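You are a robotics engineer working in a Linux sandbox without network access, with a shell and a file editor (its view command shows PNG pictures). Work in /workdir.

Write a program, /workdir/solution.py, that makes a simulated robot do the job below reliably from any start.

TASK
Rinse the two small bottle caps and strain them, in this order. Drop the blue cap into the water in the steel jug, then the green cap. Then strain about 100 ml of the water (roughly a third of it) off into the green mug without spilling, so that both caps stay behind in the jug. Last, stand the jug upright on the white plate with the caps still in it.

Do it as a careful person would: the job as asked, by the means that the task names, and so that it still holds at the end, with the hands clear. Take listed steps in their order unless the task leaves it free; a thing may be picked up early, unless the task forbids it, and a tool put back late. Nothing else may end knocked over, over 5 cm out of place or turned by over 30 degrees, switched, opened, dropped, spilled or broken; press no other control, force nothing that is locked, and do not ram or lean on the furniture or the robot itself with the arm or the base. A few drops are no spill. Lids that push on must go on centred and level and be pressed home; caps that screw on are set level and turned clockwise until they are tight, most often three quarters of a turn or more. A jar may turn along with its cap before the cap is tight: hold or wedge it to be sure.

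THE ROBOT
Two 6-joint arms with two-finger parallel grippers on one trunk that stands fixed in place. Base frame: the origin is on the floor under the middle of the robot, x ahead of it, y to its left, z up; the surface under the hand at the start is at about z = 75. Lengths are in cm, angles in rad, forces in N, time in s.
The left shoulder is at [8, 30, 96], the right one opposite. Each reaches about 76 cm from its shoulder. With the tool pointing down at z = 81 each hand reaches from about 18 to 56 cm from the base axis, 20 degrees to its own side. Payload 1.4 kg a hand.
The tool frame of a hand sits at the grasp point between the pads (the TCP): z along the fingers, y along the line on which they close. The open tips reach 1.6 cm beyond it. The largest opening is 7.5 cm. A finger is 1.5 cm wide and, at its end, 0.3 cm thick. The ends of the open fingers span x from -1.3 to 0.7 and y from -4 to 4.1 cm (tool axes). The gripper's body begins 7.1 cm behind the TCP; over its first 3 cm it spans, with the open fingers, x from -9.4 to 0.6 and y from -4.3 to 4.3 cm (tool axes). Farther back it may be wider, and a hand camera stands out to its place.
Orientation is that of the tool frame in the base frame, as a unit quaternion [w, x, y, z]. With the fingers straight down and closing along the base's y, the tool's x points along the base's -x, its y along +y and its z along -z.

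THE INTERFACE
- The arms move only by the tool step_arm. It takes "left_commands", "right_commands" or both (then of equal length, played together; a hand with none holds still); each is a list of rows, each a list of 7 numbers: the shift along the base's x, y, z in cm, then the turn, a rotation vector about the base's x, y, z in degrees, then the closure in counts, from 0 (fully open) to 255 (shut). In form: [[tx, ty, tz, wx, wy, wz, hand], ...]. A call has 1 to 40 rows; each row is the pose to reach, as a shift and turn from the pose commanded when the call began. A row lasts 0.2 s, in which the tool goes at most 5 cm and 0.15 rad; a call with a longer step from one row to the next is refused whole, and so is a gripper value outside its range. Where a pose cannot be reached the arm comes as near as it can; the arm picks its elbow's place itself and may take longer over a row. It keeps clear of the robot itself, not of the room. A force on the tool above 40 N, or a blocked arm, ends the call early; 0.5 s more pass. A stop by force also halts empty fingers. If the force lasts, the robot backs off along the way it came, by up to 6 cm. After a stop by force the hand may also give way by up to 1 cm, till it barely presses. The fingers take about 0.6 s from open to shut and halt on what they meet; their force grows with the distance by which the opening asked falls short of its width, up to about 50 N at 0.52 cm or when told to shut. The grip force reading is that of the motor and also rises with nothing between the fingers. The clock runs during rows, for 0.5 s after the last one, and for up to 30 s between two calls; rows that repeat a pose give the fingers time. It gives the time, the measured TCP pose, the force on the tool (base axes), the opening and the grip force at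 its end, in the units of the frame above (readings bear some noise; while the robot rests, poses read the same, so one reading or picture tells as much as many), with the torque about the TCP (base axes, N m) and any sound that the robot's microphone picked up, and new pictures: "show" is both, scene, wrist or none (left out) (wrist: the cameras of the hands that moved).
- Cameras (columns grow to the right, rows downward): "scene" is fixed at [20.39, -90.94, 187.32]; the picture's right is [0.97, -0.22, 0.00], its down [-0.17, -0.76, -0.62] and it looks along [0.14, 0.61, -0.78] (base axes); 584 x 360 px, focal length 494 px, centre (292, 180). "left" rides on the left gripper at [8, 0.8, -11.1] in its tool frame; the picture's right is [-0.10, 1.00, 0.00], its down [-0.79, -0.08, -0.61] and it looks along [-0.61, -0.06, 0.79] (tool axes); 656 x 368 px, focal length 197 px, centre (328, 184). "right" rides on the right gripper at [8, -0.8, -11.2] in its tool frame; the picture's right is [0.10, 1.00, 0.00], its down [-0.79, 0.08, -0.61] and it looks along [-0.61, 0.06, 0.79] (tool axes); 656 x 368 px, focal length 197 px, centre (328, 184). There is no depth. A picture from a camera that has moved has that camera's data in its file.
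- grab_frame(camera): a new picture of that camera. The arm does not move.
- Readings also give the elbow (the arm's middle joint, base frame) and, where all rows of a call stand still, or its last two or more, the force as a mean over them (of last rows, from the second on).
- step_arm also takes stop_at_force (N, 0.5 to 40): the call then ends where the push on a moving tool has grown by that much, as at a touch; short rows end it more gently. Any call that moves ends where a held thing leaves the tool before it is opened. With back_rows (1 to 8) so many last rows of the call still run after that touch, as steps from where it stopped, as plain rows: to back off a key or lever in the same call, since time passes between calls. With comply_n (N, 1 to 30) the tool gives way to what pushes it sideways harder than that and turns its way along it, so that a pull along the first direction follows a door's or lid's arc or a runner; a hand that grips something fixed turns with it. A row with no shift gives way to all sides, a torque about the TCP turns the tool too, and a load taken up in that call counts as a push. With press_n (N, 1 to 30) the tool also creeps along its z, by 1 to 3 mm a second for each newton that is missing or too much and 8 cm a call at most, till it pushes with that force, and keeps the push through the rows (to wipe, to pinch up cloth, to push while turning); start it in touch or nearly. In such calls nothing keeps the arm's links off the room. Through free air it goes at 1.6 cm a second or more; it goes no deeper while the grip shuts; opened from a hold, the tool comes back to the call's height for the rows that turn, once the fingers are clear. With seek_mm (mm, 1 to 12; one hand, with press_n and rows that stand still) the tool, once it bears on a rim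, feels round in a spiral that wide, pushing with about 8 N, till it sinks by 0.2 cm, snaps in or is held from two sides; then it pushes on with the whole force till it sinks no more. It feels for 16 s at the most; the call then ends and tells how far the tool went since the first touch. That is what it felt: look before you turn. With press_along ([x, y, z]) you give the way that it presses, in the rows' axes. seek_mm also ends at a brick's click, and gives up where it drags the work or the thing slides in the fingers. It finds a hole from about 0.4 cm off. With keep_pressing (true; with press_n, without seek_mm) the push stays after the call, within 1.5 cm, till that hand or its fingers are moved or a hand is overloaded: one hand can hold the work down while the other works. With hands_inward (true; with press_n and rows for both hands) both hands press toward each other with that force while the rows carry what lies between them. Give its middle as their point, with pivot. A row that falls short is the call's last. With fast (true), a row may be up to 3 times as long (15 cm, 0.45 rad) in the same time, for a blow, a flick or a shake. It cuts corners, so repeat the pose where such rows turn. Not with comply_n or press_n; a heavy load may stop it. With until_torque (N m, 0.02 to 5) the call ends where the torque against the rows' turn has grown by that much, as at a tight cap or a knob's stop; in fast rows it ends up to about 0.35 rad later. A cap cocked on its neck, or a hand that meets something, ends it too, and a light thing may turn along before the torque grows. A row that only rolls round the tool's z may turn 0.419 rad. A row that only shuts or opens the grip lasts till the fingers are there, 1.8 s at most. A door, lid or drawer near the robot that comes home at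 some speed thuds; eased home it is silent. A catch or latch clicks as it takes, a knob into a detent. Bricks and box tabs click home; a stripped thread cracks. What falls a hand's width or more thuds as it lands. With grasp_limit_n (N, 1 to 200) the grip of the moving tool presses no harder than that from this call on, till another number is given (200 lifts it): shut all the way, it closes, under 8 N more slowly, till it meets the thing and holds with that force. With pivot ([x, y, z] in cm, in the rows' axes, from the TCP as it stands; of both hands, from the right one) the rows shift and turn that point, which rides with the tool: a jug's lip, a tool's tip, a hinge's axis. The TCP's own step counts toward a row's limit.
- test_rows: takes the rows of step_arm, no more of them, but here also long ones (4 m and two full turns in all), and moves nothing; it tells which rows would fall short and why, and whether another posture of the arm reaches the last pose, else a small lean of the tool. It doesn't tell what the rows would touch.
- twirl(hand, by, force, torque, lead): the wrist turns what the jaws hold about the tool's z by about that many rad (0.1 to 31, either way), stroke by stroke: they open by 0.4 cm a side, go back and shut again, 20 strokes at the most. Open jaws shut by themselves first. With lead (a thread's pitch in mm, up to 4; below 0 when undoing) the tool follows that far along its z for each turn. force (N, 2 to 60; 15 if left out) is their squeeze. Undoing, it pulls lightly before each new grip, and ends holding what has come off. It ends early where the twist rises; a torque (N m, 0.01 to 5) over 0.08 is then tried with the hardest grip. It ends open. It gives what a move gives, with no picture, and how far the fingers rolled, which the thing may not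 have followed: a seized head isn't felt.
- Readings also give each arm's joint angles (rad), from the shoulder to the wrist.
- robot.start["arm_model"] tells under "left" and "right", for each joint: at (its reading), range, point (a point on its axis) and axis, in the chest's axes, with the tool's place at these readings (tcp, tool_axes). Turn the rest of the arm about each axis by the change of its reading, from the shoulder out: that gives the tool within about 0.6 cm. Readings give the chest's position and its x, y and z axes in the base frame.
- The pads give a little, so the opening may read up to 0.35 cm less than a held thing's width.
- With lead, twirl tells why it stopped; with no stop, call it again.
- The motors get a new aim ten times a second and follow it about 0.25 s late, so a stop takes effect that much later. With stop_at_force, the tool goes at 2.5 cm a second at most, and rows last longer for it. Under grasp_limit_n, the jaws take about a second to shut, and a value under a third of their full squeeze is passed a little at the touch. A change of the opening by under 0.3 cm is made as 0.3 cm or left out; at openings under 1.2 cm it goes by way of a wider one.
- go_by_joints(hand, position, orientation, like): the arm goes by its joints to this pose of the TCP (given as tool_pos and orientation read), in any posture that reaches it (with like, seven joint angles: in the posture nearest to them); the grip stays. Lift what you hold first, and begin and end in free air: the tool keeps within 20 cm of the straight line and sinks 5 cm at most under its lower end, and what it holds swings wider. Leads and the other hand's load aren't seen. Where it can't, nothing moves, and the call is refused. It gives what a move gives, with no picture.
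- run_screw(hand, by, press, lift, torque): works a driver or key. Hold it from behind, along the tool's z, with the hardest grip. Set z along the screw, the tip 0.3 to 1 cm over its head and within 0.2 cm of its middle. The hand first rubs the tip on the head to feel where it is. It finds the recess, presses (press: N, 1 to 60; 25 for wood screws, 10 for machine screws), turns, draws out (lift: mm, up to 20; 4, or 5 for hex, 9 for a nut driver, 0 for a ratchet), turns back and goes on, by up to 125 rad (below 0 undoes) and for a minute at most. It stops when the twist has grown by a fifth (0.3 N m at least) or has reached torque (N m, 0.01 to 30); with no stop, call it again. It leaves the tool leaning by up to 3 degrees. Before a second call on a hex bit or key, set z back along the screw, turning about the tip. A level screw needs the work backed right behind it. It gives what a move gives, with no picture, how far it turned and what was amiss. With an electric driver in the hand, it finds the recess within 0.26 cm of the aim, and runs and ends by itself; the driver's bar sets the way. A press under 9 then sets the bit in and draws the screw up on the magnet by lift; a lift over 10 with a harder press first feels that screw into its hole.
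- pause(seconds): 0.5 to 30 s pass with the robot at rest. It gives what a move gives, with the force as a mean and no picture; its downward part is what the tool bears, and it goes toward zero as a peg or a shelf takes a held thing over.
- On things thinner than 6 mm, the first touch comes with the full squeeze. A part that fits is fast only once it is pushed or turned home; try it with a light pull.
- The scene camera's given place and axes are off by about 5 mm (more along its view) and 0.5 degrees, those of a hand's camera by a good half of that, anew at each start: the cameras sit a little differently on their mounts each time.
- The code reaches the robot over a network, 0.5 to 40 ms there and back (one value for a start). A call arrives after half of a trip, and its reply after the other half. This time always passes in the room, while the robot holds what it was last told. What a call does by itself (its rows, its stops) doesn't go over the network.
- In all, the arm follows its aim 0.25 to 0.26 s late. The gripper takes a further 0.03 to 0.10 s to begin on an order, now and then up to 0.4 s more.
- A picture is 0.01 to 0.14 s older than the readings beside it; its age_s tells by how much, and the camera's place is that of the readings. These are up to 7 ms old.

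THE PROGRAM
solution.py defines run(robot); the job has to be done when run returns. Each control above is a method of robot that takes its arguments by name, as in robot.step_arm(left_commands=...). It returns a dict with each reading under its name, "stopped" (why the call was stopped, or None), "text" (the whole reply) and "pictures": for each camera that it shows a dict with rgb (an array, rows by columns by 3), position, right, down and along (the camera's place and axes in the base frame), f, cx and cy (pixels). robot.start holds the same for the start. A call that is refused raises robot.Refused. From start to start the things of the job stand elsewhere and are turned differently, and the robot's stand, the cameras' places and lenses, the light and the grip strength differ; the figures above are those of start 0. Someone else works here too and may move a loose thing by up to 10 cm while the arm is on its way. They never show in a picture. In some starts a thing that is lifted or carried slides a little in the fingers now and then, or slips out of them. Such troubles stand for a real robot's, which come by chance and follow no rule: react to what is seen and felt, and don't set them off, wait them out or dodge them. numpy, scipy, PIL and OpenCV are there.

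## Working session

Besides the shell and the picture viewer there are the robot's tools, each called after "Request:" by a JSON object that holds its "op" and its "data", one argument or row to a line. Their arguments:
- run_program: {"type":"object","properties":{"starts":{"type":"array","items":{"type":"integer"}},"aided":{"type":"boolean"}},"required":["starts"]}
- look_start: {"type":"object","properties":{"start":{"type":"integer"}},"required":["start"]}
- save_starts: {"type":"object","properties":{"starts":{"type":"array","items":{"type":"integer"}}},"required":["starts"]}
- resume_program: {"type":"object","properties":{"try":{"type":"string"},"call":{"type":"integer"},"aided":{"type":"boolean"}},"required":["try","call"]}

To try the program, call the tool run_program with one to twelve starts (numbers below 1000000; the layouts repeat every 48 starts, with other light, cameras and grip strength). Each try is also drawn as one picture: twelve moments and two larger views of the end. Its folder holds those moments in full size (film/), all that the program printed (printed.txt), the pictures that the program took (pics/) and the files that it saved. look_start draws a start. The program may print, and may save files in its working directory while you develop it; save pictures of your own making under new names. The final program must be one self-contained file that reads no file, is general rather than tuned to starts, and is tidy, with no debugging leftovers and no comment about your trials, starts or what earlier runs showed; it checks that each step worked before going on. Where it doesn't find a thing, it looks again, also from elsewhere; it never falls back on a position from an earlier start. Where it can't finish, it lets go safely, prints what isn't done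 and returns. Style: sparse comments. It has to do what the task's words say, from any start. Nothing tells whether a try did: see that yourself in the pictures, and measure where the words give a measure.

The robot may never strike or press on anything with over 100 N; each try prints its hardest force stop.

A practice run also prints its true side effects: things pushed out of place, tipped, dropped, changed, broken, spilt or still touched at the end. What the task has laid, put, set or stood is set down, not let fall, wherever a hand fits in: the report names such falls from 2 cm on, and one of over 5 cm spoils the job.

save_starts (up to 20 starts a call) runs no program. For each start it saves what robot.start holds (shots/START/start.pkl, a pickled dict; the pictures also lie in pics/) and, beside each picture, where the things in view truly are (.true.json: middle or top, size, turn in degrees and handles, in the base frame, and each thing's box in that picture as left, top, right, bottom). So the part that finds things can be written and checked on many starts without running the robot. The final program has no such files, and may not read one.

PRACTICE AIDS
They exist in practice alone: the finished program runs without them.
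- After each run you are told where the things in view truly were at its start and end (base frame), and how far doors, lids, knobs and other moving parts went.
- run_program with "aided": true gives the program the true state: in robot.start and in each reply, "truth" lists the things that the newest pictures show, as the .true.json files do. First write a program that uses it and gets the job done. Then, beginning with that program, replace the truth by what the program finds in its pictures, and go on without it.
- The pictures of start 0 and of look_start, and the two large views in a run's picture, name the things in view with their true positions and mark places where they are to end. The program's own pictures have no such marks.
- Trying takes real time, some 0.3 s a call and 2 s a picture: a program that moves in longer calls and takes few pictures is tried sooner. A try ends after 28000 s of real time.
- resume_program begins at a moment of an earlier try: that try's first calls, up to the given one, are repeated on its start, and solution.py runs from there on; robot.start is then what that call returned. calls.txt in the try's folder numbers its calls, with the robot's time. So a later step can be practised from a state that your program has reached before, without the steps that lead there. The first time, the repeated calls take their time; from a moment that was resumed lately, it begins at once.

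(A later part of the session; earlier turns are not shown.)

View /workdir/dev/v.png

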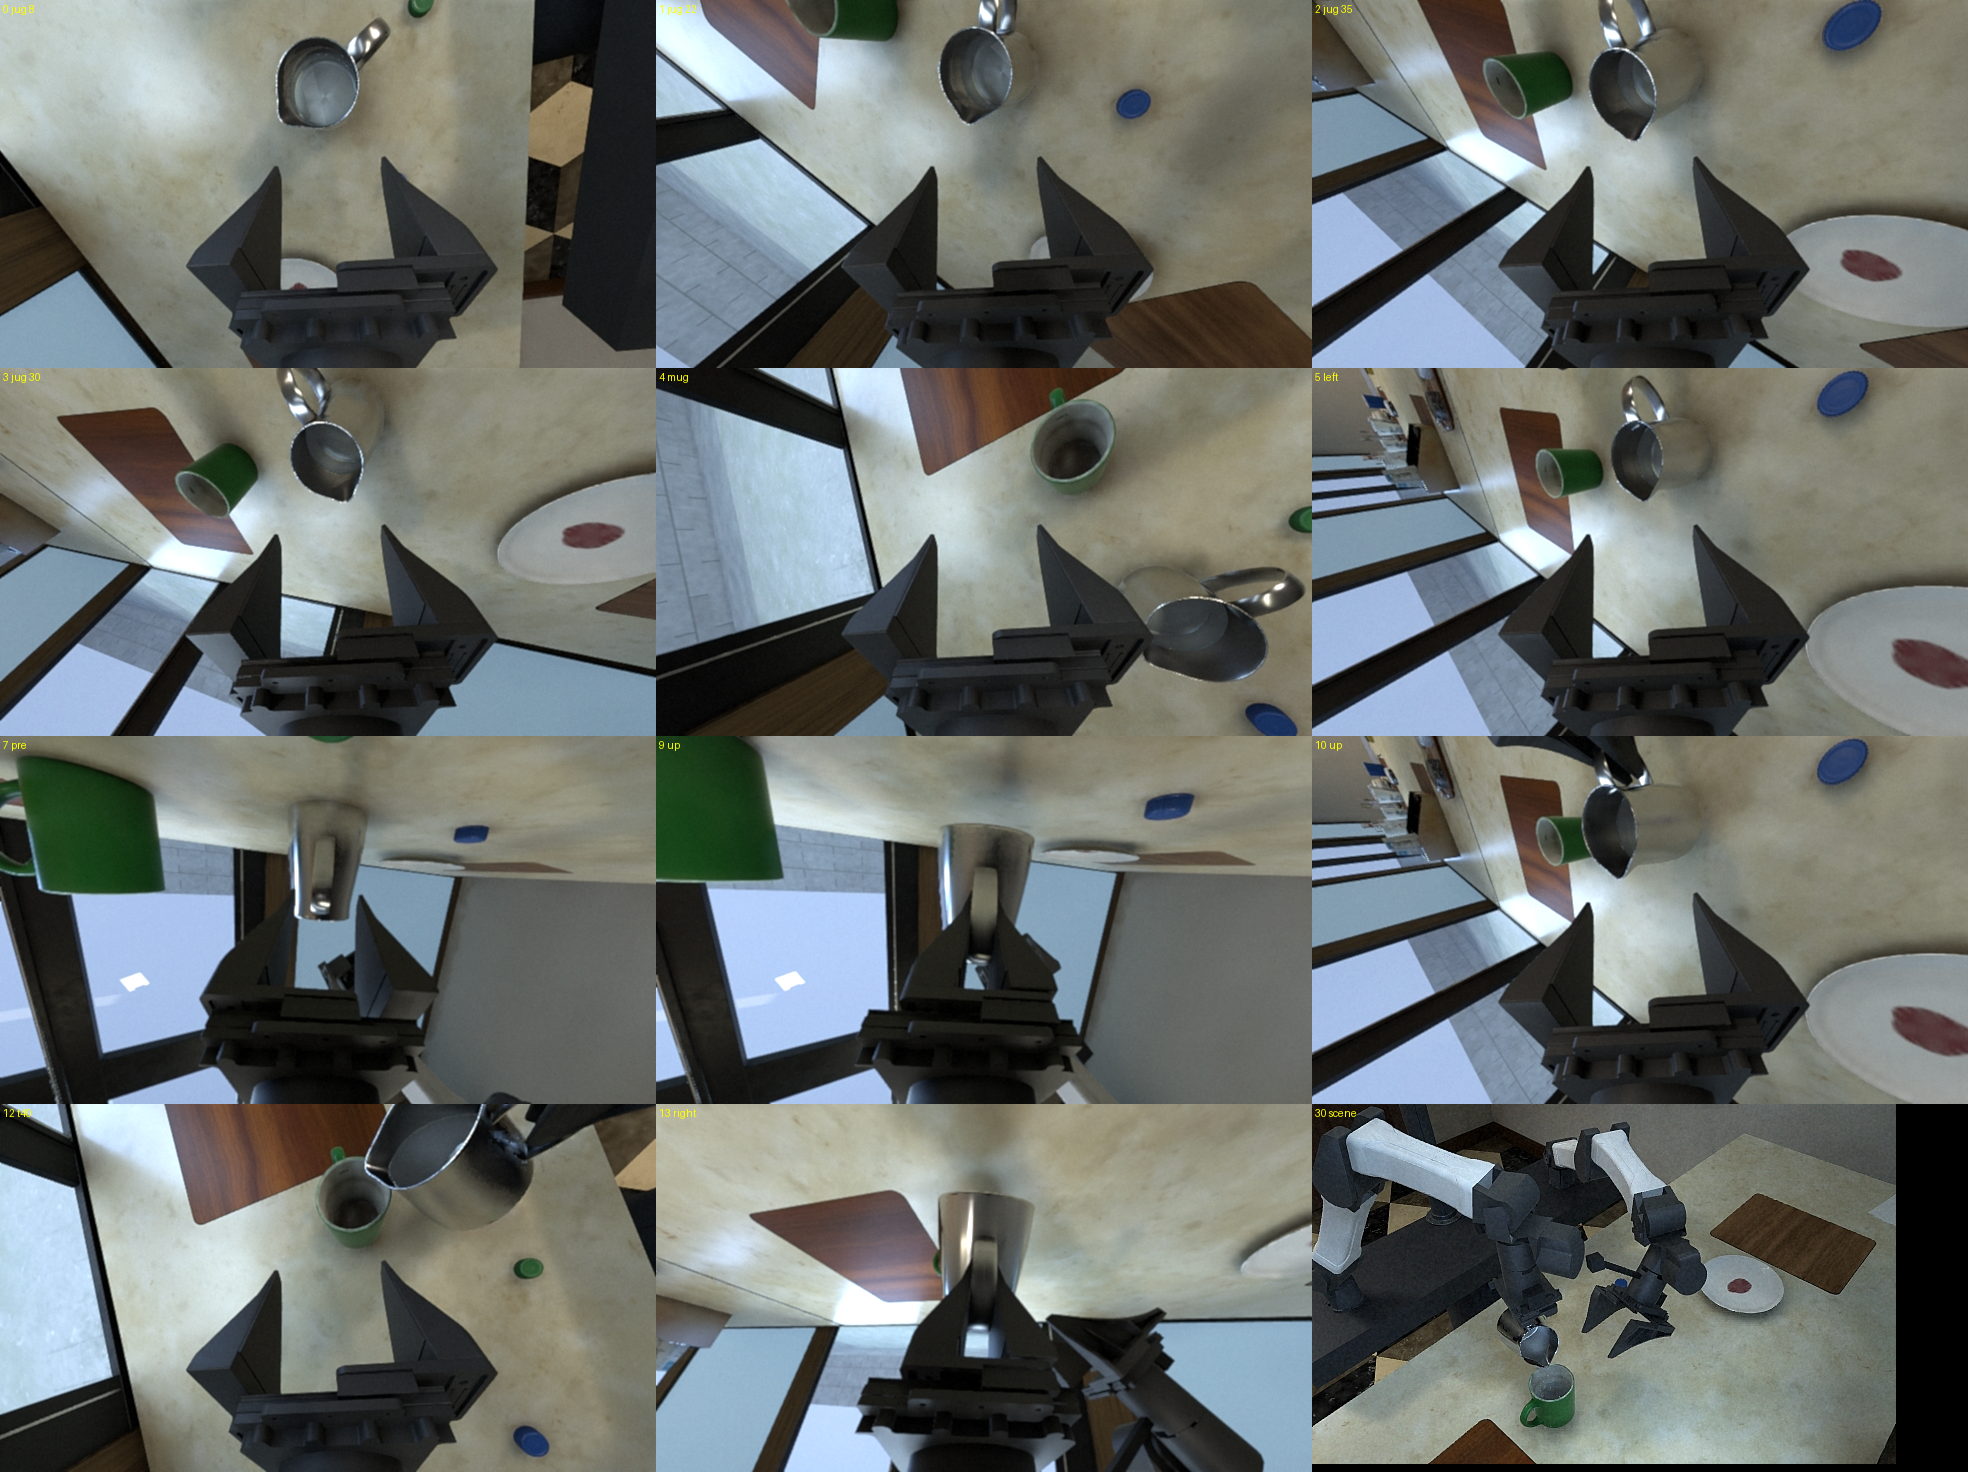

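```bash
cd /workdir; ls; ls dev runs; wc -l dev/p*.py dev/xdev.py dev/x6.py; cat dev/p0_geom.py dev/p1_cal.py
```

```text
dev
pics
runs
shots
solution.py
start0
dev:
camerr.py
crop.png
crop.py
fake.py
kin.py
lib.py
m_right_0.png
m_scene_0.png
m_scene_12.png
mk.sh
mont.py
ortho.py
p0_geom.py
p1_cal.py
p2_plan.py
p3_see.py
p4_arm.py
p5_cell.py
reg0.py
shots23.pkl
shots6.pkl
t1.py
t10.py
t11.py
t12.py
t13.py
t14.py
t15.py
t16.py
t16b.py
t17.py
t18.py
t19.py
t2.py
t20.py
t21.py
t22.py
t23.py
t24.py
t25.py
t26.py
t27.py
t28.py
t29.py
t3.py
t4.py
t5.py
t6.py
t7.py
t8.py
t9.py
tab.py
truepose.py
v.png
v.py
views.pkl
x1.py
x2.py
x3.py
x4.py
x5.py
x6.py
xbase.py
xcell.py
xdev.py
z.png

runs:
002_start1
004_start6
005_start6
006_start23
006_start6
007_start6
008_start6
009_start6
010_start6
  176 dev/p0_geom.py
  271 dev/p1_cal.py
  111 dev/p2_plan.py
  109 dev/p3_see.py
  168 dev/p4_arm.py
   73 dev/p5_cell.py
  108 dev/xdev.py
   80 dev/x6.py
 1096 total
import copy

import cv2
import numpy as np
from scipy.optimize import least_squares
from scipy.spatial.transform import Rotation

TABLE = 75.0
UP = np.array([0.0, 0.0, 1.0])
rad = np.radians


# ---------------------------------------------------------------- geometry

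def rot(vec):
    return cv2.Rodrigues(np.asarray(vec, float))[0]


def rotvec(R):
    return Rotation.from_matrix(R).as_rotvec()


def unit(v):
    v = np.asarray(v, float)
    return v / np.linalg.norm(v)


def frame(R, p):
    T = np.eye(4)
    T[:3, :3], T[:3, 3] = R, p
    return T


def inverse(T):
    return frame(T[:3, :3].T, -T[:3, :3].T @ T[:3, 3])


def apply(T, points):
    return np.asarray(points, float) @ T[:3, :3].T + T[:3, 3]


def shifted(T, by):
    return frame(T[:3, :3], T[:3, 3] + by)


def turned(T, vec, pivot):
    R = rot(vec)
    return frame(R @ T[:3, :3], pivot + R @ (T[:3, 3] - pivot))


def gap(A, B):
    """Distance and angle between two poses."""
    return np.linalg.norm(A[:3, 3] - B[:3, 3]), np.linalg.norm(rotvec(A[:3, :3] @ B[:3, :3].T))


def between(A, B, step, turn):
    """Poses along the straight way from A to B, without A."""
    v, d = rotvec(B[:3, :3] @ A[:3, :3].T), B[:3, 3] - A[:3, 3]
    n = int(max(np.linalg.norm(d) / step, np.linalg.norm(v) / turn)) + 1
    return [frame(rot(v * s) @ A[:3, :3], A[:3, 3] + d * s) for s in np.arange(1, n + 1) / n]


def wrap(a):
    return (a + np.pi) % (2 * np.pi) - np.pi


def heading(a):
    return np.array([np.cos(a), np.sin(a), 0.0])


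def bearing(v):
    return np.arctan2(v[1], v[0])


def standing(xy, yaw=0.0, lift=0.0):
    return frame(rot(UP * yaw), [xy[0], xy[1], TABLE + lift])


def tool_pose(pos, azimuth, lean, flip=False):
    """Fingers leaning from straight down toward the azimuth; the camera trails, or leads when flipped."""
    z = heading(azimuth) * np.sin(lean) - UP * np.cos(lean)
    y = heading(azimuth + np.pi / 2) * (-1 if flip else 1)
    return frame(np.column_stack([np.cross(y, z), y, z]), pos)


def ring(radius, z, n=48):
    a = np.arange(n) * 2 * np.pi / n
    return np.column_stack([radius * np.cos(a), radius * np.sin(a), np.full(n, z)])


def blur(a, sigma):
    return cv2.GaussianBlur(a, (0, 0), sigma)


class Kinematics:
    """Six joints: a yaw, three parallel pitches, a wrist yaw and a roll."""
    JOINTS = [0, 1, 3, 4, 5, 6]

    def __init__(self, model, chest):
        J = self.JOINTS
        self.at = np.array(model["at"])[J]
        self.range = np.array(model["range"])[J]
        self.point = P = np.array(model["point"])[J] + chest
        self.axis = A = np.array([unit(model["axis"][j]) for j in J])
        axes = Rotation.from_matrix(np.array(model["tool_axes"]).T).as_matrix()
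        self.home = frame(axes, np.array(model["tcp"]) + chest)
        self.base = P[0] * [1, 1, 0]
        out = np.cross(A[1], UP)
        self.yaw0 = bearing(out)
        wrist = P[5] + A[5] * ((P[4] - P[5]) @ A[5])
        flat = [np.array([(p - self.base) @ out, p[2]]) for p in (P[1], P[2], P[3], wrist)]
        links = np.diff(flat, axis=0)
        self.shoulder = flat[0]
        self.length = np.linalg.norm(links, axis=1)
        self.slope0 = np.arctan2(links[:, 1], links[:, 0])
        self.wrist = apply(inverse(self.home), wrist)
        self.swing0 = np.arcsin(axes[:, 2] @ A[1])
        self.swing_sign = np.sign(np.cross(A[4], axes[:, 2]) @ A[1])
        self.roll_sign = np.sign(A[5] @ axes[:, 2])

    def chain(self, q):
        T, out = np.eye(4), []
        for p, a, d in zip(self.point, self.axis, q - self.at):
            R = rot(a * d)
            T = T @ frame(R, p - R @ p)
            out.append(T)
        return out

    def fk(self, q):
        return self.chain(q)[-1] @ self.home

    def ik(self, T):
        """Elbow-up joint angles for a tool pose, or None beyond the reach."""
        z = T[:3, 2]
        w = apply(T, self.wrist) - self.base
        yaw = bearing(w)
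        c, s = np.cos(yaw), np.sin(yaw)
        swing = np.arcsin(np.clip(z[1] * c - z[0] * s, -1, 1))
        pitch = wrap(np.arctan2(z[2], z[0] * c + z[1] * s) + np.pi / 2) - np.pi / 2
        a, b, hand = self.length
        d = np.array([np.hypot(w[0], w[1]) - hand * np.cos(pitch), w[2] - hand * np.sin(pitch)]) - self.shoulder
        cos_bend = (d @ d - a * a - b * b) / (2 * a * b)
        if abs(cos_bend) > 1:
            return None
        bend = np.arccos(cos_bend)
        upper = bearing(d) + np.arctan2(b * np.sin(bend), a + b * cos_bend)
        drop = self.slope0 - [upper, upper - bend, pitch]
        q = self.at + [wrap(yaw - self.yaw0) * self.axis[0, 2], drop[0], drop[1] - drop[0], drop[2] - drop[1],
                       (swing - self.swing0) * self.swing_sign, 0]
        M = self.fk(q)[:3, :3].T @ T[:3, :3]
        q[5] = wrap(q[5] + self.roll_sign * np.arctan2(M[1, 0], M[0, 0]))
        return q

    def margin(self, q):
        """Room to the nearest joint stop; a straight elbow counts as one."""
        bend = self.slope0[0] - self.slope0[1] + q[2] - self.at[2]
        return min((q - self.range[:, 0]).min(), (self.range[:, 1] - q).min(), 0.5 * (bend - 0.1))

    def places(self, q):
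        """Joint points, joint axes and the tool pose."""
        chain = self.chain(q)
        return (np.array([apply(T, p) for T, p in zip(chain, self.point)]),
                np.array([T[:3, :3] @ a for T, a in zip(chain, self.axis)]), chain[-1] @ self.home)

    def torques(self, q, load=None):
        """Rough gravity torques (N m); load is (kg, place in the tool frame)."""
        P, A, T = self.places(q)
        masses = [(1.2, (P[1] + P[2]) / 2, 2), (1.0, (P[2] + P[3]) / 2, 3), (0.4, P[3], 3), (0.4, P[4], 4),
                  (0.7, apply(T, [-4, 0, -10]), 6)]
        if load is not None:
            masses.append((load[0], apply(T, load[1]), 6))
        out = np.zeros(6)
        for kg, c, n in masses:
            r = c - P[:n]
            out[:n] += 0.098 * kg * (r[:, 0] * A[:n, 1] - r[:, 1] * A[:n, 0])
        return out


# ---------------------------------------------------------------- cameras and self-calibration

class View:
    """A picture with the pose of its camera."""

    def __init__(self, picture):
        axes = np.array([picture["right"], picture["down"], picture["along"]]).T
        self.pose = frame(Rotation.from_matrix(axes).as_matrix(), picture["position"])
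        self.rgb = np.asarray(picture["rgb"], np.float32)
        self.f, self.centre = picture["f"], np.array([picture["cx"], picture["cy"]]) - 0.5
        self.free = np.ones(self.rgb.shape[:2], np.uint8)
        self.cache = {}

    @property
    def eye(self):
        return self.pose[:3, 3]

    def pixels(self, points):
        q = (np.asarray(points) - self.eye) @ self.pose[:3, :3]
        return np.where(q[..., 2:] > 0.5, q[..., :2] / np.maximum(q[..., 2:], 0.5) * self.f + self.centre, -1e4)

    def rays(self, pixels):
        """Directions in the camera's own axes."""
        u = (np.asarray(pixels) - self.centre) / self.f
        return np.concatenate([u, np.ones(u.shape[:-1] + (1,))], axis=-1)

    def on_plane(self, pixels, z):
        return hit_plane(self.pose, self.rays(pixels), z)

    def sample(self, image, points):
        """The image's values at a 2-d array of world points; 0 outside the picture."""
        u = self.pixels(points).astype(np.float32)
        return cv2.remap(image, u[..., 0], u[..., 1], cv2.INTER_LINEAR)

    def feature(self, name):
        """Brightness or a hue against the table's colour; NaN where the picture is masked."""
        if not self.cache:
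            table = np.dstack([*np.mgrid[28:80:1.0, -45:45:1.0], np.full((52, 90), TABLE)])
            colours = self.sample(self.rgb, table)[self.sample(self.free.astype(np.float32), table) > 0.99]
            if len(colours) < 50:
                colours = self.rgb.reshape(-1, 3)
            white = np.median(colours[colours[:, 2] >= np.median(colours[:, 2])], axis=0)
            r, g, b = cv2.split(np.log(blur(self.rgb, 0.6) / white + 0.05))
            hues = {"blue": (b - np.maximum(r, g)) / 0.5, "green": (g - np.maximum(r, b)) / 0.3,
                    "pink": np.minimum(r - g, r + 2 * b - 3 * g) / 0.3}
            self.cache = {k: np.clip(1.3 * a - 0.3, 0, 1) for k, a in hues.items()}
            self.cache["light"] = (r + g + b) / 3
            for a in self.cache.values():
                a[self.free == 0] = a[:2] = a[-2:] = a[:, :2] = a[:, -2:] = np.nan
        return self.cache[name]

    def probe(self, name, points):
        u = self.pixels(points).astype(np.float32)
        return cv2.remap(self.feature(name), u[..., 0], u[..., 1], cv2.INTER_LINEAR, borderMode=cv2.BORDER_REPLICATE)

    def outline(self, points, grow=0):
        """Mask of the convex hull of world points."""
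        mask = np.zeros(self.rgb.shape[:2], np.uint8)
        u = self.pixels(points)
        u = u[u[:, 0] > -1e4]
        if len(u) > 2:
            hull = cv2.convexHull(np.round(np.clip(u, -5000, 5000)).astype(np.int32))
            cv2.fillConvexPoly(mask, hull, 1)
            if grow:
                cv2.polylines(mask, [hull], True, 1, 2 * grow)
        return mask

    def hide(self, balls):
        for centre, radius in zip(balls[:, :3], balls[:, 3] + 0.7):
            ray = centre - self.eye
            if np.linalg.norm(ray) > radius and unit(ray) @ self.pose[:3, 2] > 0.3:
                across = unit(np.cross(ray, self.pose[:3, 1]))
                disc = ring(radius, 0, 12) @ [across, np.cross(unit(ray), across), UP]
                self.free &= 1 - self.outline(centre + disc)

    def without(self, things):
        """A copy in which these things are masked."""
        view = copy.copy(self)
        view.free, view.cache = self.free.copy(), {}
        for name, T in things.items():
            for x, radius, height in COLUMNS[name]:
                column = np.vstack([ring(radius, 0, 16), ring(radius, height, 16)]) + [x, 0, 0]
                view.free &= 1 - self.outline(apply(T, column), 2)
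        return view


def hit_plane(pose, rays, z):
    d = rays @ pose[:3, :3].T
    return pose[:3, 3] + d * ((z - pose[2, 3]) / np.minimum(d[..., 2:], -1e-3))


def nudged(pose, x, pivot):
    return shifted(turned(pose, x[3:], pivot), x[:3])


class TableMap:
    """The grain of the table top as the scene camera sees it. Hand pictures are located on it."""
    STEP, ORIGIN, SIZE = 0.2, np.array([8.0, -75.0]), (460, 750)

    def __init__(self, scene):
        i, j = np.indices(self.SIZE)
        self.points = np.dstack([self.ORIGIN[0] + self.STEP * i, self.ORIGIN[1] + self.STEP * j,
                                 np.full(self.SIZE, TABLE)])
        self.grain, self.known = self.texture(scene, scene.pose, 9.0)

    def texture(self, view, pose, reach):
        """Fine detail of the picture laid out on the table, without dark things and hard edges."""
        height = pose[2, 3] - TABLE
        points = apply(view.pose @ inverse(pose), self.points)
        light = np.log(view.rgb @ np.float32([0.25, 0.3, 0.45]) + 4)
        light = view.sample(blur(light, max(0.3, 0.35 * view.f * self.STEP / height)), points)
        ok = view.sample(view.free.astype(np.float32), points) > 0.99
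        ok &= np.linalg.norm(self.points[..., :2] - pose[:2, 3], axis=2) < reach * height
        if ok.any():
            ok &= light > np.percentile(light[ok], 70) - 0.7
        edge = np.hypot(*np.gradient(blur(light, 1.2))) > 0.035
        w = (cv2.dilate((edge | ~ok).astype(np.uint8), np.ones((5, 5))) == 0).astype(np.float32)

        def mean(a, sigma):
            return blur(a * w, sigma) / (blur(w, sigma) + 1e-4)

        detail = mean(light, 1.2) - mean(light, 5)
        return np.clip(detail / (np.sqrt(mean(detail ** 2, 15)) + 1e-3), -2.5, 2.5) * w, w

    def patches(self, view, pose, reach, half, span, stride):
        """Centres of textured patches and their correlation with the map over all shifts up to span."""
        grain, w = self.texture(view, pose, reach)
        size, pad = 2 * half + 1, half + span
        usable = (cv2.blur(w, (size, size)) > 0.45) & (cv2.blur(self.known, (size, size)) > 0.3)
        centres, scores = [], []
        for i, j in np.argwhere(usable[pad:-pad:stride, pad:-pad:stride]) * stride + pad:
            own = np.s_[i - half:i + half + 1, j - half:j + half + 1]
            around = self.grain[i - pad:i + pad + 1, j - pad:j + pad + 1]
            scores.append(cv2.matchTemplate(around, grain[own], cv2.TM_CCORR) / size ** 2)
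            centres.append(self.points[own][w[own] > 0].mean(axis=0))
        return np.array(centres), np.array(scores)

    def search(self, view, pivot, spread):
        """Coarse camera pose: the one for which most patches agree with the map."""
        pose, span = view.pose, 35
        centres, scores = self.patches(view, pose, 2.0, 20, span, 20)
        if len(centres) < 4:
            return pose
        scores = np.array([np.maximum(blur(s, 1.5), 0) ** 2 for s in scores])

        def merit(X):
            R = Rotation.from_rotvec(X[:, 3:]).as_matrix()
            eye = (pivot + R @ (pose[:3, 3] - pivot) + X[:, :3])[:, None]
            d = (centres - pose[:3, 3]) @ R.transpose(0, 2, 1)
            hits = eye + d * (TABLE - eye[..., 2:]) / np.minimum(d[..., 2:], -1e-3)
            k = np.clip(np.round((hits - centres) / self.STEP) + span, 0, 2 * span).astype(int)
            return scores[np.arange(len(centres)), k[..., 0], k[..., 1]].sum(axis=1)

        dice = np.random.default_rng(0)
        X = dice.normal(size=(20000, 6)) * spread
        for scale in (0.3, 0.2, 0.1, 0.05):
            X = X[np.argsort(-merit(X))[:100]]
            X = np.vstack([X, np.repeat(X, 30, axis=0) + dice.normal(size=(3000, 6)) * spread * scale])
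        return nudged(pose, X[np.argmax(merit(X))], pivot)

    def locate(self, view, pivot, doubt):
        """Corrects view.pose; doubt is its error (cm, rad). Gives matched rays and table points, or None."""
        spread = np.repeat(doubt, 3)
        pose = self.search(view, pivot, spread)
        x = np.r_[apply(pose @ inverse(view.pose), pivot) - pivot, rotvec(pose[:3, :3] @ view.pose[:3, :3].T)]
        for span in (8, 4):
            centres, scores = self.patches(view, pose, 2.5, 15, span, 12)
            found = [(c, peak(s)) for c, s in zip(centres, scores)]
            found = [(c, p) for c, p in found if p is not None and p[2] > 0.15]
            if len(found) < 12:
                return None
            seen, peaks = (np.array(a) for a in zip(*found))
            rays = (seen - pose[:3, 3]) @ pose[:3, :3]
            seen[:, :2] += (peaks[:, :2] - span) * self.STEP

            def misses(x):
                return (hit_plane(nudged(view.pose, x, pivot), rays, TABLE) - seen)[:, :2] * peaks[:, 2:] / 0.04

            for scale in (span / 2, 1.0):
                x = least_squares(lambda x: np.r_[misses(x).ravel(), x / spread], x, loss="cauchy", f_scale=scale,
                                  x_scale=spread).x
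            pose = nudged(view.pose, x, pivot)
        good = np.linalg.norm(misses(x), axis=1) / peaks[:, 2] * 0.04 < 0.2
        if good.sum() < max(12, 0.2 * len(centres)):
            return None
        view.pose = pose
        return rays[good], seen[good]


def peak(score):
    """Sub-pixel row, column and height of an inner maximum."""
    i, j = np.unravel_index(np.argmax(score), score.shape)
    if not (0 < i < score.shape[0] - 1 and 0 < j < score.shape[1] - 1):
        return None
    return (i + vertex(*score[i - 1:i + 2, j]), j + vertex(*score[i, j - 1:j + 2]), score[i, j])


def vertex(a, b, c):
    return (c - a) / (2 * (2 * b - a - c) + 1e-9)


class Calibration:
    """Errors of the arms and of the cameras' mounts, fitted to hand pictures located on the table."""
    FLEX = np.array([0.0, 0.001, 0.001, 0.009, 0.009, 0.0])
    PLAY = np.array([-0.0025, -0.001, 0.0, 0.0, -0.0004, -0.0004])
    SLOP = np.array([0.0, 0.0, 0.0, 0.003, 0.0035, 0.0])
    # Per arm: joint offsets, camera shift and turn, shift and tilt of the arm's foot.
    ARM_SPREAD = [0.02] * 3 + [0.04] * 3 + [0.3] * 3 + [0.004] * 3 + [0.25] * 3 + [0.015] * 2
    # The scene camera's shift and turn, further flex, and the two arms.
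    SPREAD = np.array([0.6] * 3 + [0.009] * 3 + [0.0007, 0.001, 0.004] + 2 * ARM_SPREAD)
    UNMODELLED = np.array([0.08] * 3 + [0.0025] * 3)

    def __init__(self, kinematics):
        self.kinematics = kinematics
        self.x = np.zeros(len(self.SPREAD))
        self.shots = []
        self.scene = self.scene_given = self.map = None

    def begin(self, scene):
        self.scene, self.scene_given, self.map = scene, scene.pose, TableMap(scene)

    def own(self, name, x=None):
        x = self.x if x is None else x
        return x[9:26] if name == "left" else x[26:43]

    def bias(self, name, torques, ways, x=None):
        """True joint angles less those read; ways tells in which sense each joint last turned."""
        x = self.x if x is None else x
        flex = self.FLEX + np.r_[0, x[6:9], x[8], 0]
        return self.own(name, x)[:6] + flex * torques + self.SLOP * np.tanh(torques / 0.1) + self.PLAY * ways

    def mount(self, name, given, x=None):
        m = self.own(name, x)[6:12]
        return given @ frame(rot(m[3:]), m[:3])

    def foot(self, name, x=None):
        return nudged(np.eye(4), np.r_[self.own(name, x)[12:], 0], self.kinematics[name].point[0])

    def count(self, name):
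        return sum(shot[0] == name for shot in self.shots)

    def doubt(self, name):
        n = self.count(name)
        return (1.2, 0.06) if n == 0 else (0.8, 0.03) if n < 5 else (0.4, 0.015)

    def add(self, name, state, given_mount, pose, rays, points):
        keep = np.linspace(0, len(rays) - 1, min(len(rays), 50)).astype(int)
        rays, points = rays[keep], points[keep]
        tcp = (pose @ inverse(given_mount))[:3, 3]
        sway = np.array([(hit_plane(nudged(pose, d, tcp), rays, TABLE) - hit_plane(pose, rays, TABLE))[:, :2].ravel()
                         for d in np.diag(self.UNMODELLED)])
        weight = np.linalg.inv(np.linalg.cholesky(sway.T @ sway + 0.15 ** 2 * np.eye(sway.shape[1])))
        self.shots.append((name, state, given_mount, rays, apply(inverse(self.scene.pose), points), weight))

    def misses(self, x):
        scene = nudged(self.scene_given, x[:6], self.scene_given[:3, 3])
        out = [x / self.SPREAD]
        for name, (q, torques, ways), given, rays, scene_rays, weight in self.shots:
            tool = self.foot(name, x) @ self.kinematics[name].fk(q + self.bias(name, torques, ways, x))
            miss = hit_plane(tool @ self.mount(name, given, x), rays, TABLE) - hit_plane(scene, scene_rays, TABLE)
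            out.append(weight @ miss[:, :2].ravel())
        return np.concatenate(out)

    def fit(self):
        steps = 3 if len(self.shots) < 12 else 2
        self.x = least_squares(self.misses, self.x, x_scale=self.SPREAD, max_nfev=steps + 1, loss="soft_l1",
                               f_scale=2).x
        self.scene.pose = nudged(self.scene_given, self.x[:6], self.scene_given[:3, 3])
        self.map = TableMap(self.scene)
```

```bash
cd /workdir; cat dev/p2_plan.py dev/p3_see.py
```

```text
# ---------------------------------------------------------------- shapes and free paths

CAP_SIZE = {"blue": (1.6, 1.3), "green": (1.35, 1.1)}
MUG_RADIUS, MUG_HEIGHT = 3.9, 9.5
PLATE_RADIUS, PLATE_HEIGHT, PLATE_FLOOR = 9.9, 2.0, 0.6
JUG_HEIGHT, JUG_MOUTH, JUG_FOOT, JUG_SPOUT = 11.0, 3.45, 4.3, 4.4
# The jug's and the mug's own x points to the handle.
STRAP_WIDTH = 1.5
JUG_LIP = np.array([-JUG_SPOUT, 0, JUG_HEIGHT])
JUG_STRAP = np.array([[3.6, 0, 9.1], [4.5, 0, 9.55], [5.5, 0, 9.7], [6.5, 0, 9.5], [7.3, 0, 8.9], [7.85, 0, 8.0],
                      [8.0, 0, 7.2], [7.8, 0, 6.1], [7.2, 0, 5.0], [6.3, 0, 4.0], [5.3, 0, 3.35], [4.3, 0, 3.05]])
MUG_EAR = np.array([[4.3, 0, 7.9], [5.5, 0, 8.1], [6.7, 0, 7.3], [7.2, 0, 5.9], [6.9, 0, 4.4], [5.9, 0, 3.2],
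                    [4.5, 0, 2.5]])
# Upright cylinders that enclose each thing: offset along its x, radius, height.
COLUMNS = {"jug": [(0, JUG_FOOT, 6), (0, 3.8, JUG_HEIGHT), (-3.4, 1.1, JUG_HEIGHT), (5, 1.1, 9.8), (7, 1.1, 9.6)],
           "mug": [(0, MUG_RADIUS, MUG_HEIGHT), (5, 1.2, 8.7), (6.7, 1.1, 8.3)],
           "plate": [(0, PLATE_RADIUS, PLATE_HEIGHT)],
           "blue": [(0, *CAP_SIZE["blue"])], "green": [(0, *CAP_SIZE["green"])]}


def jug_radius(h):
    return np.maximum(JUG_FOOT - 0.09 * h, JUG_MOUTH)


JUG_SKIN = np.vstack([ring(jug_radius(h), h, 16) for h in (0, 2, 4, 6, 7.5, 9, JUG_HEIGHT)] + [JUG_LIP, JUG_STRAP])


def hand_balls(width):
    """Balls (x, y, z, radius) that fill the hand and its camera, in the tool frame."""
    balls = [(x, s * (width / 2 + y), z, r) for s in (-1, 1)
             for x, y, z, r in ((0, 0.1, 0.9, 0.7), (-0.6, 0.2, -0.6, 1.1), (-1.2, 0.5, -2.6, 1.7), (-2.2, 0.9, -5.2, 2.6))]
    balls += [(x, y, -9, 2.3) for x in (-7.4, -4.4, -1.4) for y in (-3, 0, 3)]
    return np.array(balls + [(-4.4, 0, -12.5, 3.6), (3, 0, -12.3, 1.5), (8, 0, -11.3, 2.4)])


def hand_hulls(width):
    """Convex point sets that cover the hand in its own camera's picture."""
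    finger = np.array([[0.75, 0, 1.6], [-0.7, 0, 1.6], [-4.7, 0, -4.3], [-6, 0, -7], [0.75, 0, -7], [0.75, 0.3, 1.6],
                       [0.75, 2.9, -5.0], [0.75, 2.6, -7], [-4.4, 3.6, -4.6], [-5.5, 3.2, -7]]) + [0, width / 2, 0]
    body = np.array([[x, y, z] for x in (-9.4, 0.6) for y in (-4.5, 4.5) for z in (-6.6, -12)])
    return finger, finger * [1, -1, 1], body


def arm_balls(kin, q, width):
    """Balls for a whole arm in the base frame, and the tool pose."""
    P, _, T = kin.places(q)
    hand = hand_balls(width)
    wrist = apply(T, kin.wrist)
    links = np.vstack([np.linspace(P[1], P[2], 5)[2:], np.linspace(P[2], P[3], 6)[1:], wrist,
                       wrist + 4.5 * unit(P[4] - wrist)])
    return np.vstack([np.column_stack([apply(T, hand[:, :3]), hand[:, 3]]),
                      np.column_stack([links, np.full(len(links), 4.2)])]), T


class Obstacles:
    """Things on the table, the robot's own stand and the other arm."""

    def __init__(self, things, balls):
        self.columns = np.array([[*apply(T, [x, 0, 0])[:2], r, TABLE + h]
                                 for name, T in things.items() for x, r, h in COLUMNS[name]] + [[0, 0, 6, 200]])
        self.balls = balls

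    def room(self, balls):
        """Least distance of balls from anything but the table top."""
        P, r, C = balls[:, :3], balls[:, 3], self.columns
        side = np.linalg.norm(P[:, None, :2] - C[:, :2], axis=2) - C[:, 2]
        over = P[:, 2:] - C[:, 3]
        things = np.hypot(np.maximum(side, 0), np.maximum(over, 0)) + np.minimum(np.maximum(side, over), 0)
        stand = np.maximum.reduce([P[:, 0] - 15, abs(P[:, 1]) - 45, P[:, 2] - 92])
        arm = np.linalg.norm(P[:, None] - self.balls[:, :3], axis=2) - self.balls[:, 3] - 1.5
        return (np.minimum.reduce([things.min(axis=1), stand, arm.min(axis=1)]) - r).min()


def headroom(balls):
    return (balls[:, 2] - balls[:, 3]).min() - TABLE


def route(start, goal, weights, slack, detour, tries=300):
    """Corners of a short path along which slack stays above zero, or no worse than at the nearer end."""
    ends = min(slack(start), 0), min(slack(goal), 0)

    def length(a, b):
        return np.linalg.norm((a - b) * weights)

    def free(a, b):
        steps = np.linspace(a, b, int(length(a, b) / 1.5) + 2)[1:-1]
        for x in steps[np.argsort(np.arange(len(steps)) % 4, kind="stable")]:
            allowed = min(0, ends[0] + 0.15 * length(x, start), ends[1] + 0.15 * length(x, goal))
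            if slack(x) < allowed - 0.2:
                return False
        return True

    if free(start, goal):
        return [start, goal]
    dice = np.random.default_rng(0)
    vias = sorted((detour(dice) for _ in range(tries)), key=lambda v: length(start, v) + length(v, goal))
    first, last = [], []
    for via in vias:
        if slack(via) > 0:
            a, b = free(start, via), free(via, goal)
            if a and b:
                return [start, via, goal]
            first += [via] * a
            last += [via] * b
    for a in first[:8]:
        for b in last[:8]:
            if free(a, b):
                return [start, a, b, goal]
    return None


# ---------------------------------------------------------------- finding things

# An edge is (feature, full contrast, weight, points, outward directions), in the thing's own frame and as seen from
# the given eyes. The feature is higher inside it, or lower with a negative contrast; with a tuple, either will do.

def arc(eyes, radius, z, near, n):
    """The part of a circle that faces the eye, or the rest of it."""
    half = np.arccos(np.minimum(radius / (np.hypot(eyes[:, :1], eyes[:, 1:2]) + 1e-6), 0.9))
    a = np.arctan2(eyes[:, 1:2], eyes[:, :1])
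    a = a + half * np.linspace(-0.9, 0.9, n) if near else a + np.pi + (np.pi - half) * np.linspace(-0.9, 0.9, n)
    out = np.dstack([np.cos(a), np.sin(a), np.zeros_like(a)])
    return out * radius + UP * z, out


def flanks(eyes, radii, heights):
    half = np.arccos(np.minimum(radii / (np.hypot(eyes[:, :1], eyes[:, 1:2]) + 1e-6), 1))
    a = np.arctan2(eyes[:, 1:2], eyes[:, :1]) + np.hstack([half, -half])
    out = np.dstack([np.cos(a), np.sin(a), np.zeros_like(a)])
    return out * np.tile(radii, 2)[:, None] + UP * np.tile(heights, 2)[:, None], out


def cap_edges(name, eyes):
    radius, height = CAP_SIZE[name]
    return [(name, 1, 1, *arc(eyes, radius, 0, True, 8)), (name, 1, 1, *arc(eyes, radius, height, False, 8))]


def mug_edges(name, eyes):
    heights = np.linspace(1.5, MUG_HEIGHT - 1, 6)
    return [("green", 1, 1, *flanks(eyes, np.full(6, MUG_RADIUS), heights)),
            ("green", 1, 0.5, *arc(eyes, MUG_RADIUS - 0.2, 0, True, 8)),
            ("green", -1, 1, *arc(eyes, MUG_RADIUS - 0.1, MUG_HEIGHT, True, 12))]


def plate_edges(name, eyes):
    return [("pink", 1, 1, ring(1.9, PLATE_FLOOR, 12), ring(1, 0, 12)),
            ("light", (0.25,), 1, ring(PLATE_RADIUS, PLATE_HEIGHT, 36), ring(1, 0, 36))]


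def jug_rim(n):
    a = (np.arange(n) + 0.5) * 2 * np.pi / n - np.pi
    a = a - 0.3 * np.sin(a)
    r = JUG_MOUTH - 0.08 + (JUG_SPOUT - JUG_MOUTH) * np.exp(-(a / 0.42) ** 2)
    points = np.column_stack([-r * np.cos(a), r * np.sin(a), np.full(n, JUG_HEIGHT - 0.1)])
    out = np.cross(UP, np.roll(points, -1, axis=0) - np.roll(points, 1, axis=0))
    return points, out / np.linalg.norm(out, axis=1, keepdims=True)


def jug_edges(name, eyes):
    strap = JUG_STRAP[1:8]
    sides = np.repeat([[0, 1, 0], [0, -1, 0]], len(strap), axis=0)
    return [("light", -0.7, 1, *jug_rim(40)),
            ("light", (0.5,), 0.25, np.vstack([strap, strap]) + sides * STRAP_WIDTH / 2, sides)]


EDGES = {"blue": cap_edges, "green": cap_edges, "mug": mug_edges, "plate": plate_edges, "jug": jug_edges}


def agreement(view, name, poses, reach):
    """How well each pose explains a picture, and the share of its edges that is in sight."""
    R, p = poses[:, :3, :3].transpose(0, 2, 1), poses[:, None, :3, 3]
    eyes = ((view.eye - p) @ poses[:, :3, :3])[:, 0]
    reach = np.maximum(reach, 1.1 * np.linalg.norm(eyes, axis=1) / view.f)[:, None, None]
    score = seen = total = 0
    for feature, contrast, weight, points, out in EDGES[name](name, eyes):
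        step = view.probe(feature, (points - out * reach) @ R + p) - view.probe(feature, (points + out * reach) @ R + p)
        step = np.tanh(1.5 * (abs(step) / contrast[0] if isinstance(contrast, tuple) else step / contrast))
        score = score + weight * np.nan_to_num(step).mean(axis=1)
        seen = seen + weight * np.isfinite(step).mean(axis=1)
        total += weight
    return score / total, seen / total


def rating(views, name, poses, reach):
    """The mean agreement over the views that show the thing; it falls where less than one does."""
    score, seen = np.sum([agreement(view, name, poses, reach) for view in views], axis=0)
    return score / np.maximum(seen, 0.8)


def upright(X):
    poses = np.tile(np.eye(4), (len(X), 1, 1))
    poses[:, :3, :3] = Rotation.from_rotvec(X[:, 3:] * UP).as_matrix()
    poses[:, :3, 3] = X[:, :3]
    return poses


def grid(*axes):
    return np.stack(np.meshgrid(*axes, indexing="ij"), axis=-1).reshape(-1, len(axes))


def find(views, name, around=None, span=12.0, lift=0.0):
    """The best standing pose of a thing and its rating, anywhere on the table or around a place."""
    step = 0.7 if name in CAP_SIZE else 1.0
    low, high = ((16, -55), (92, 58)) if around is None else (around[:2] - span, around[:2] + span + 0.01)
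    X = grid(np.arange(low[0], high[0], step), np.arange(low[1], high[1], step), [TABLE + lift], [0.0])
    reach = 0.8 * step
    X = X[np.argsort(-rating(views, name, upright(X), reach))[:40]]
    turn = rad(15) * (name == "jug")
    if turn:
        X = (X[:, None] + grid([0], [0], [0], np.arange(24) * turn)).reshape(-1, 4)
    for keep in (30, 12, 6, 3, 2, 1):
        X = X[np.argsort(-rating(views, name, upright(X), reach))[:keep]]
        step, turn, reach = step * 0.5, turn * 0.55, max(reach * 0.6, 0.2)
        around = np.array([-1, 0, 1])
        X = (X[:, None] + grid(around * step, around * step, [0], around * turn if turn else [0])).reshape(-1, 4)
    poses = upright(X)
    best = poses[np.argmax(rating(views, name, poses, reach))]
    return best, rating(views, name, best[None], 0.6 if name == "plate" else 0.4)[0]
```

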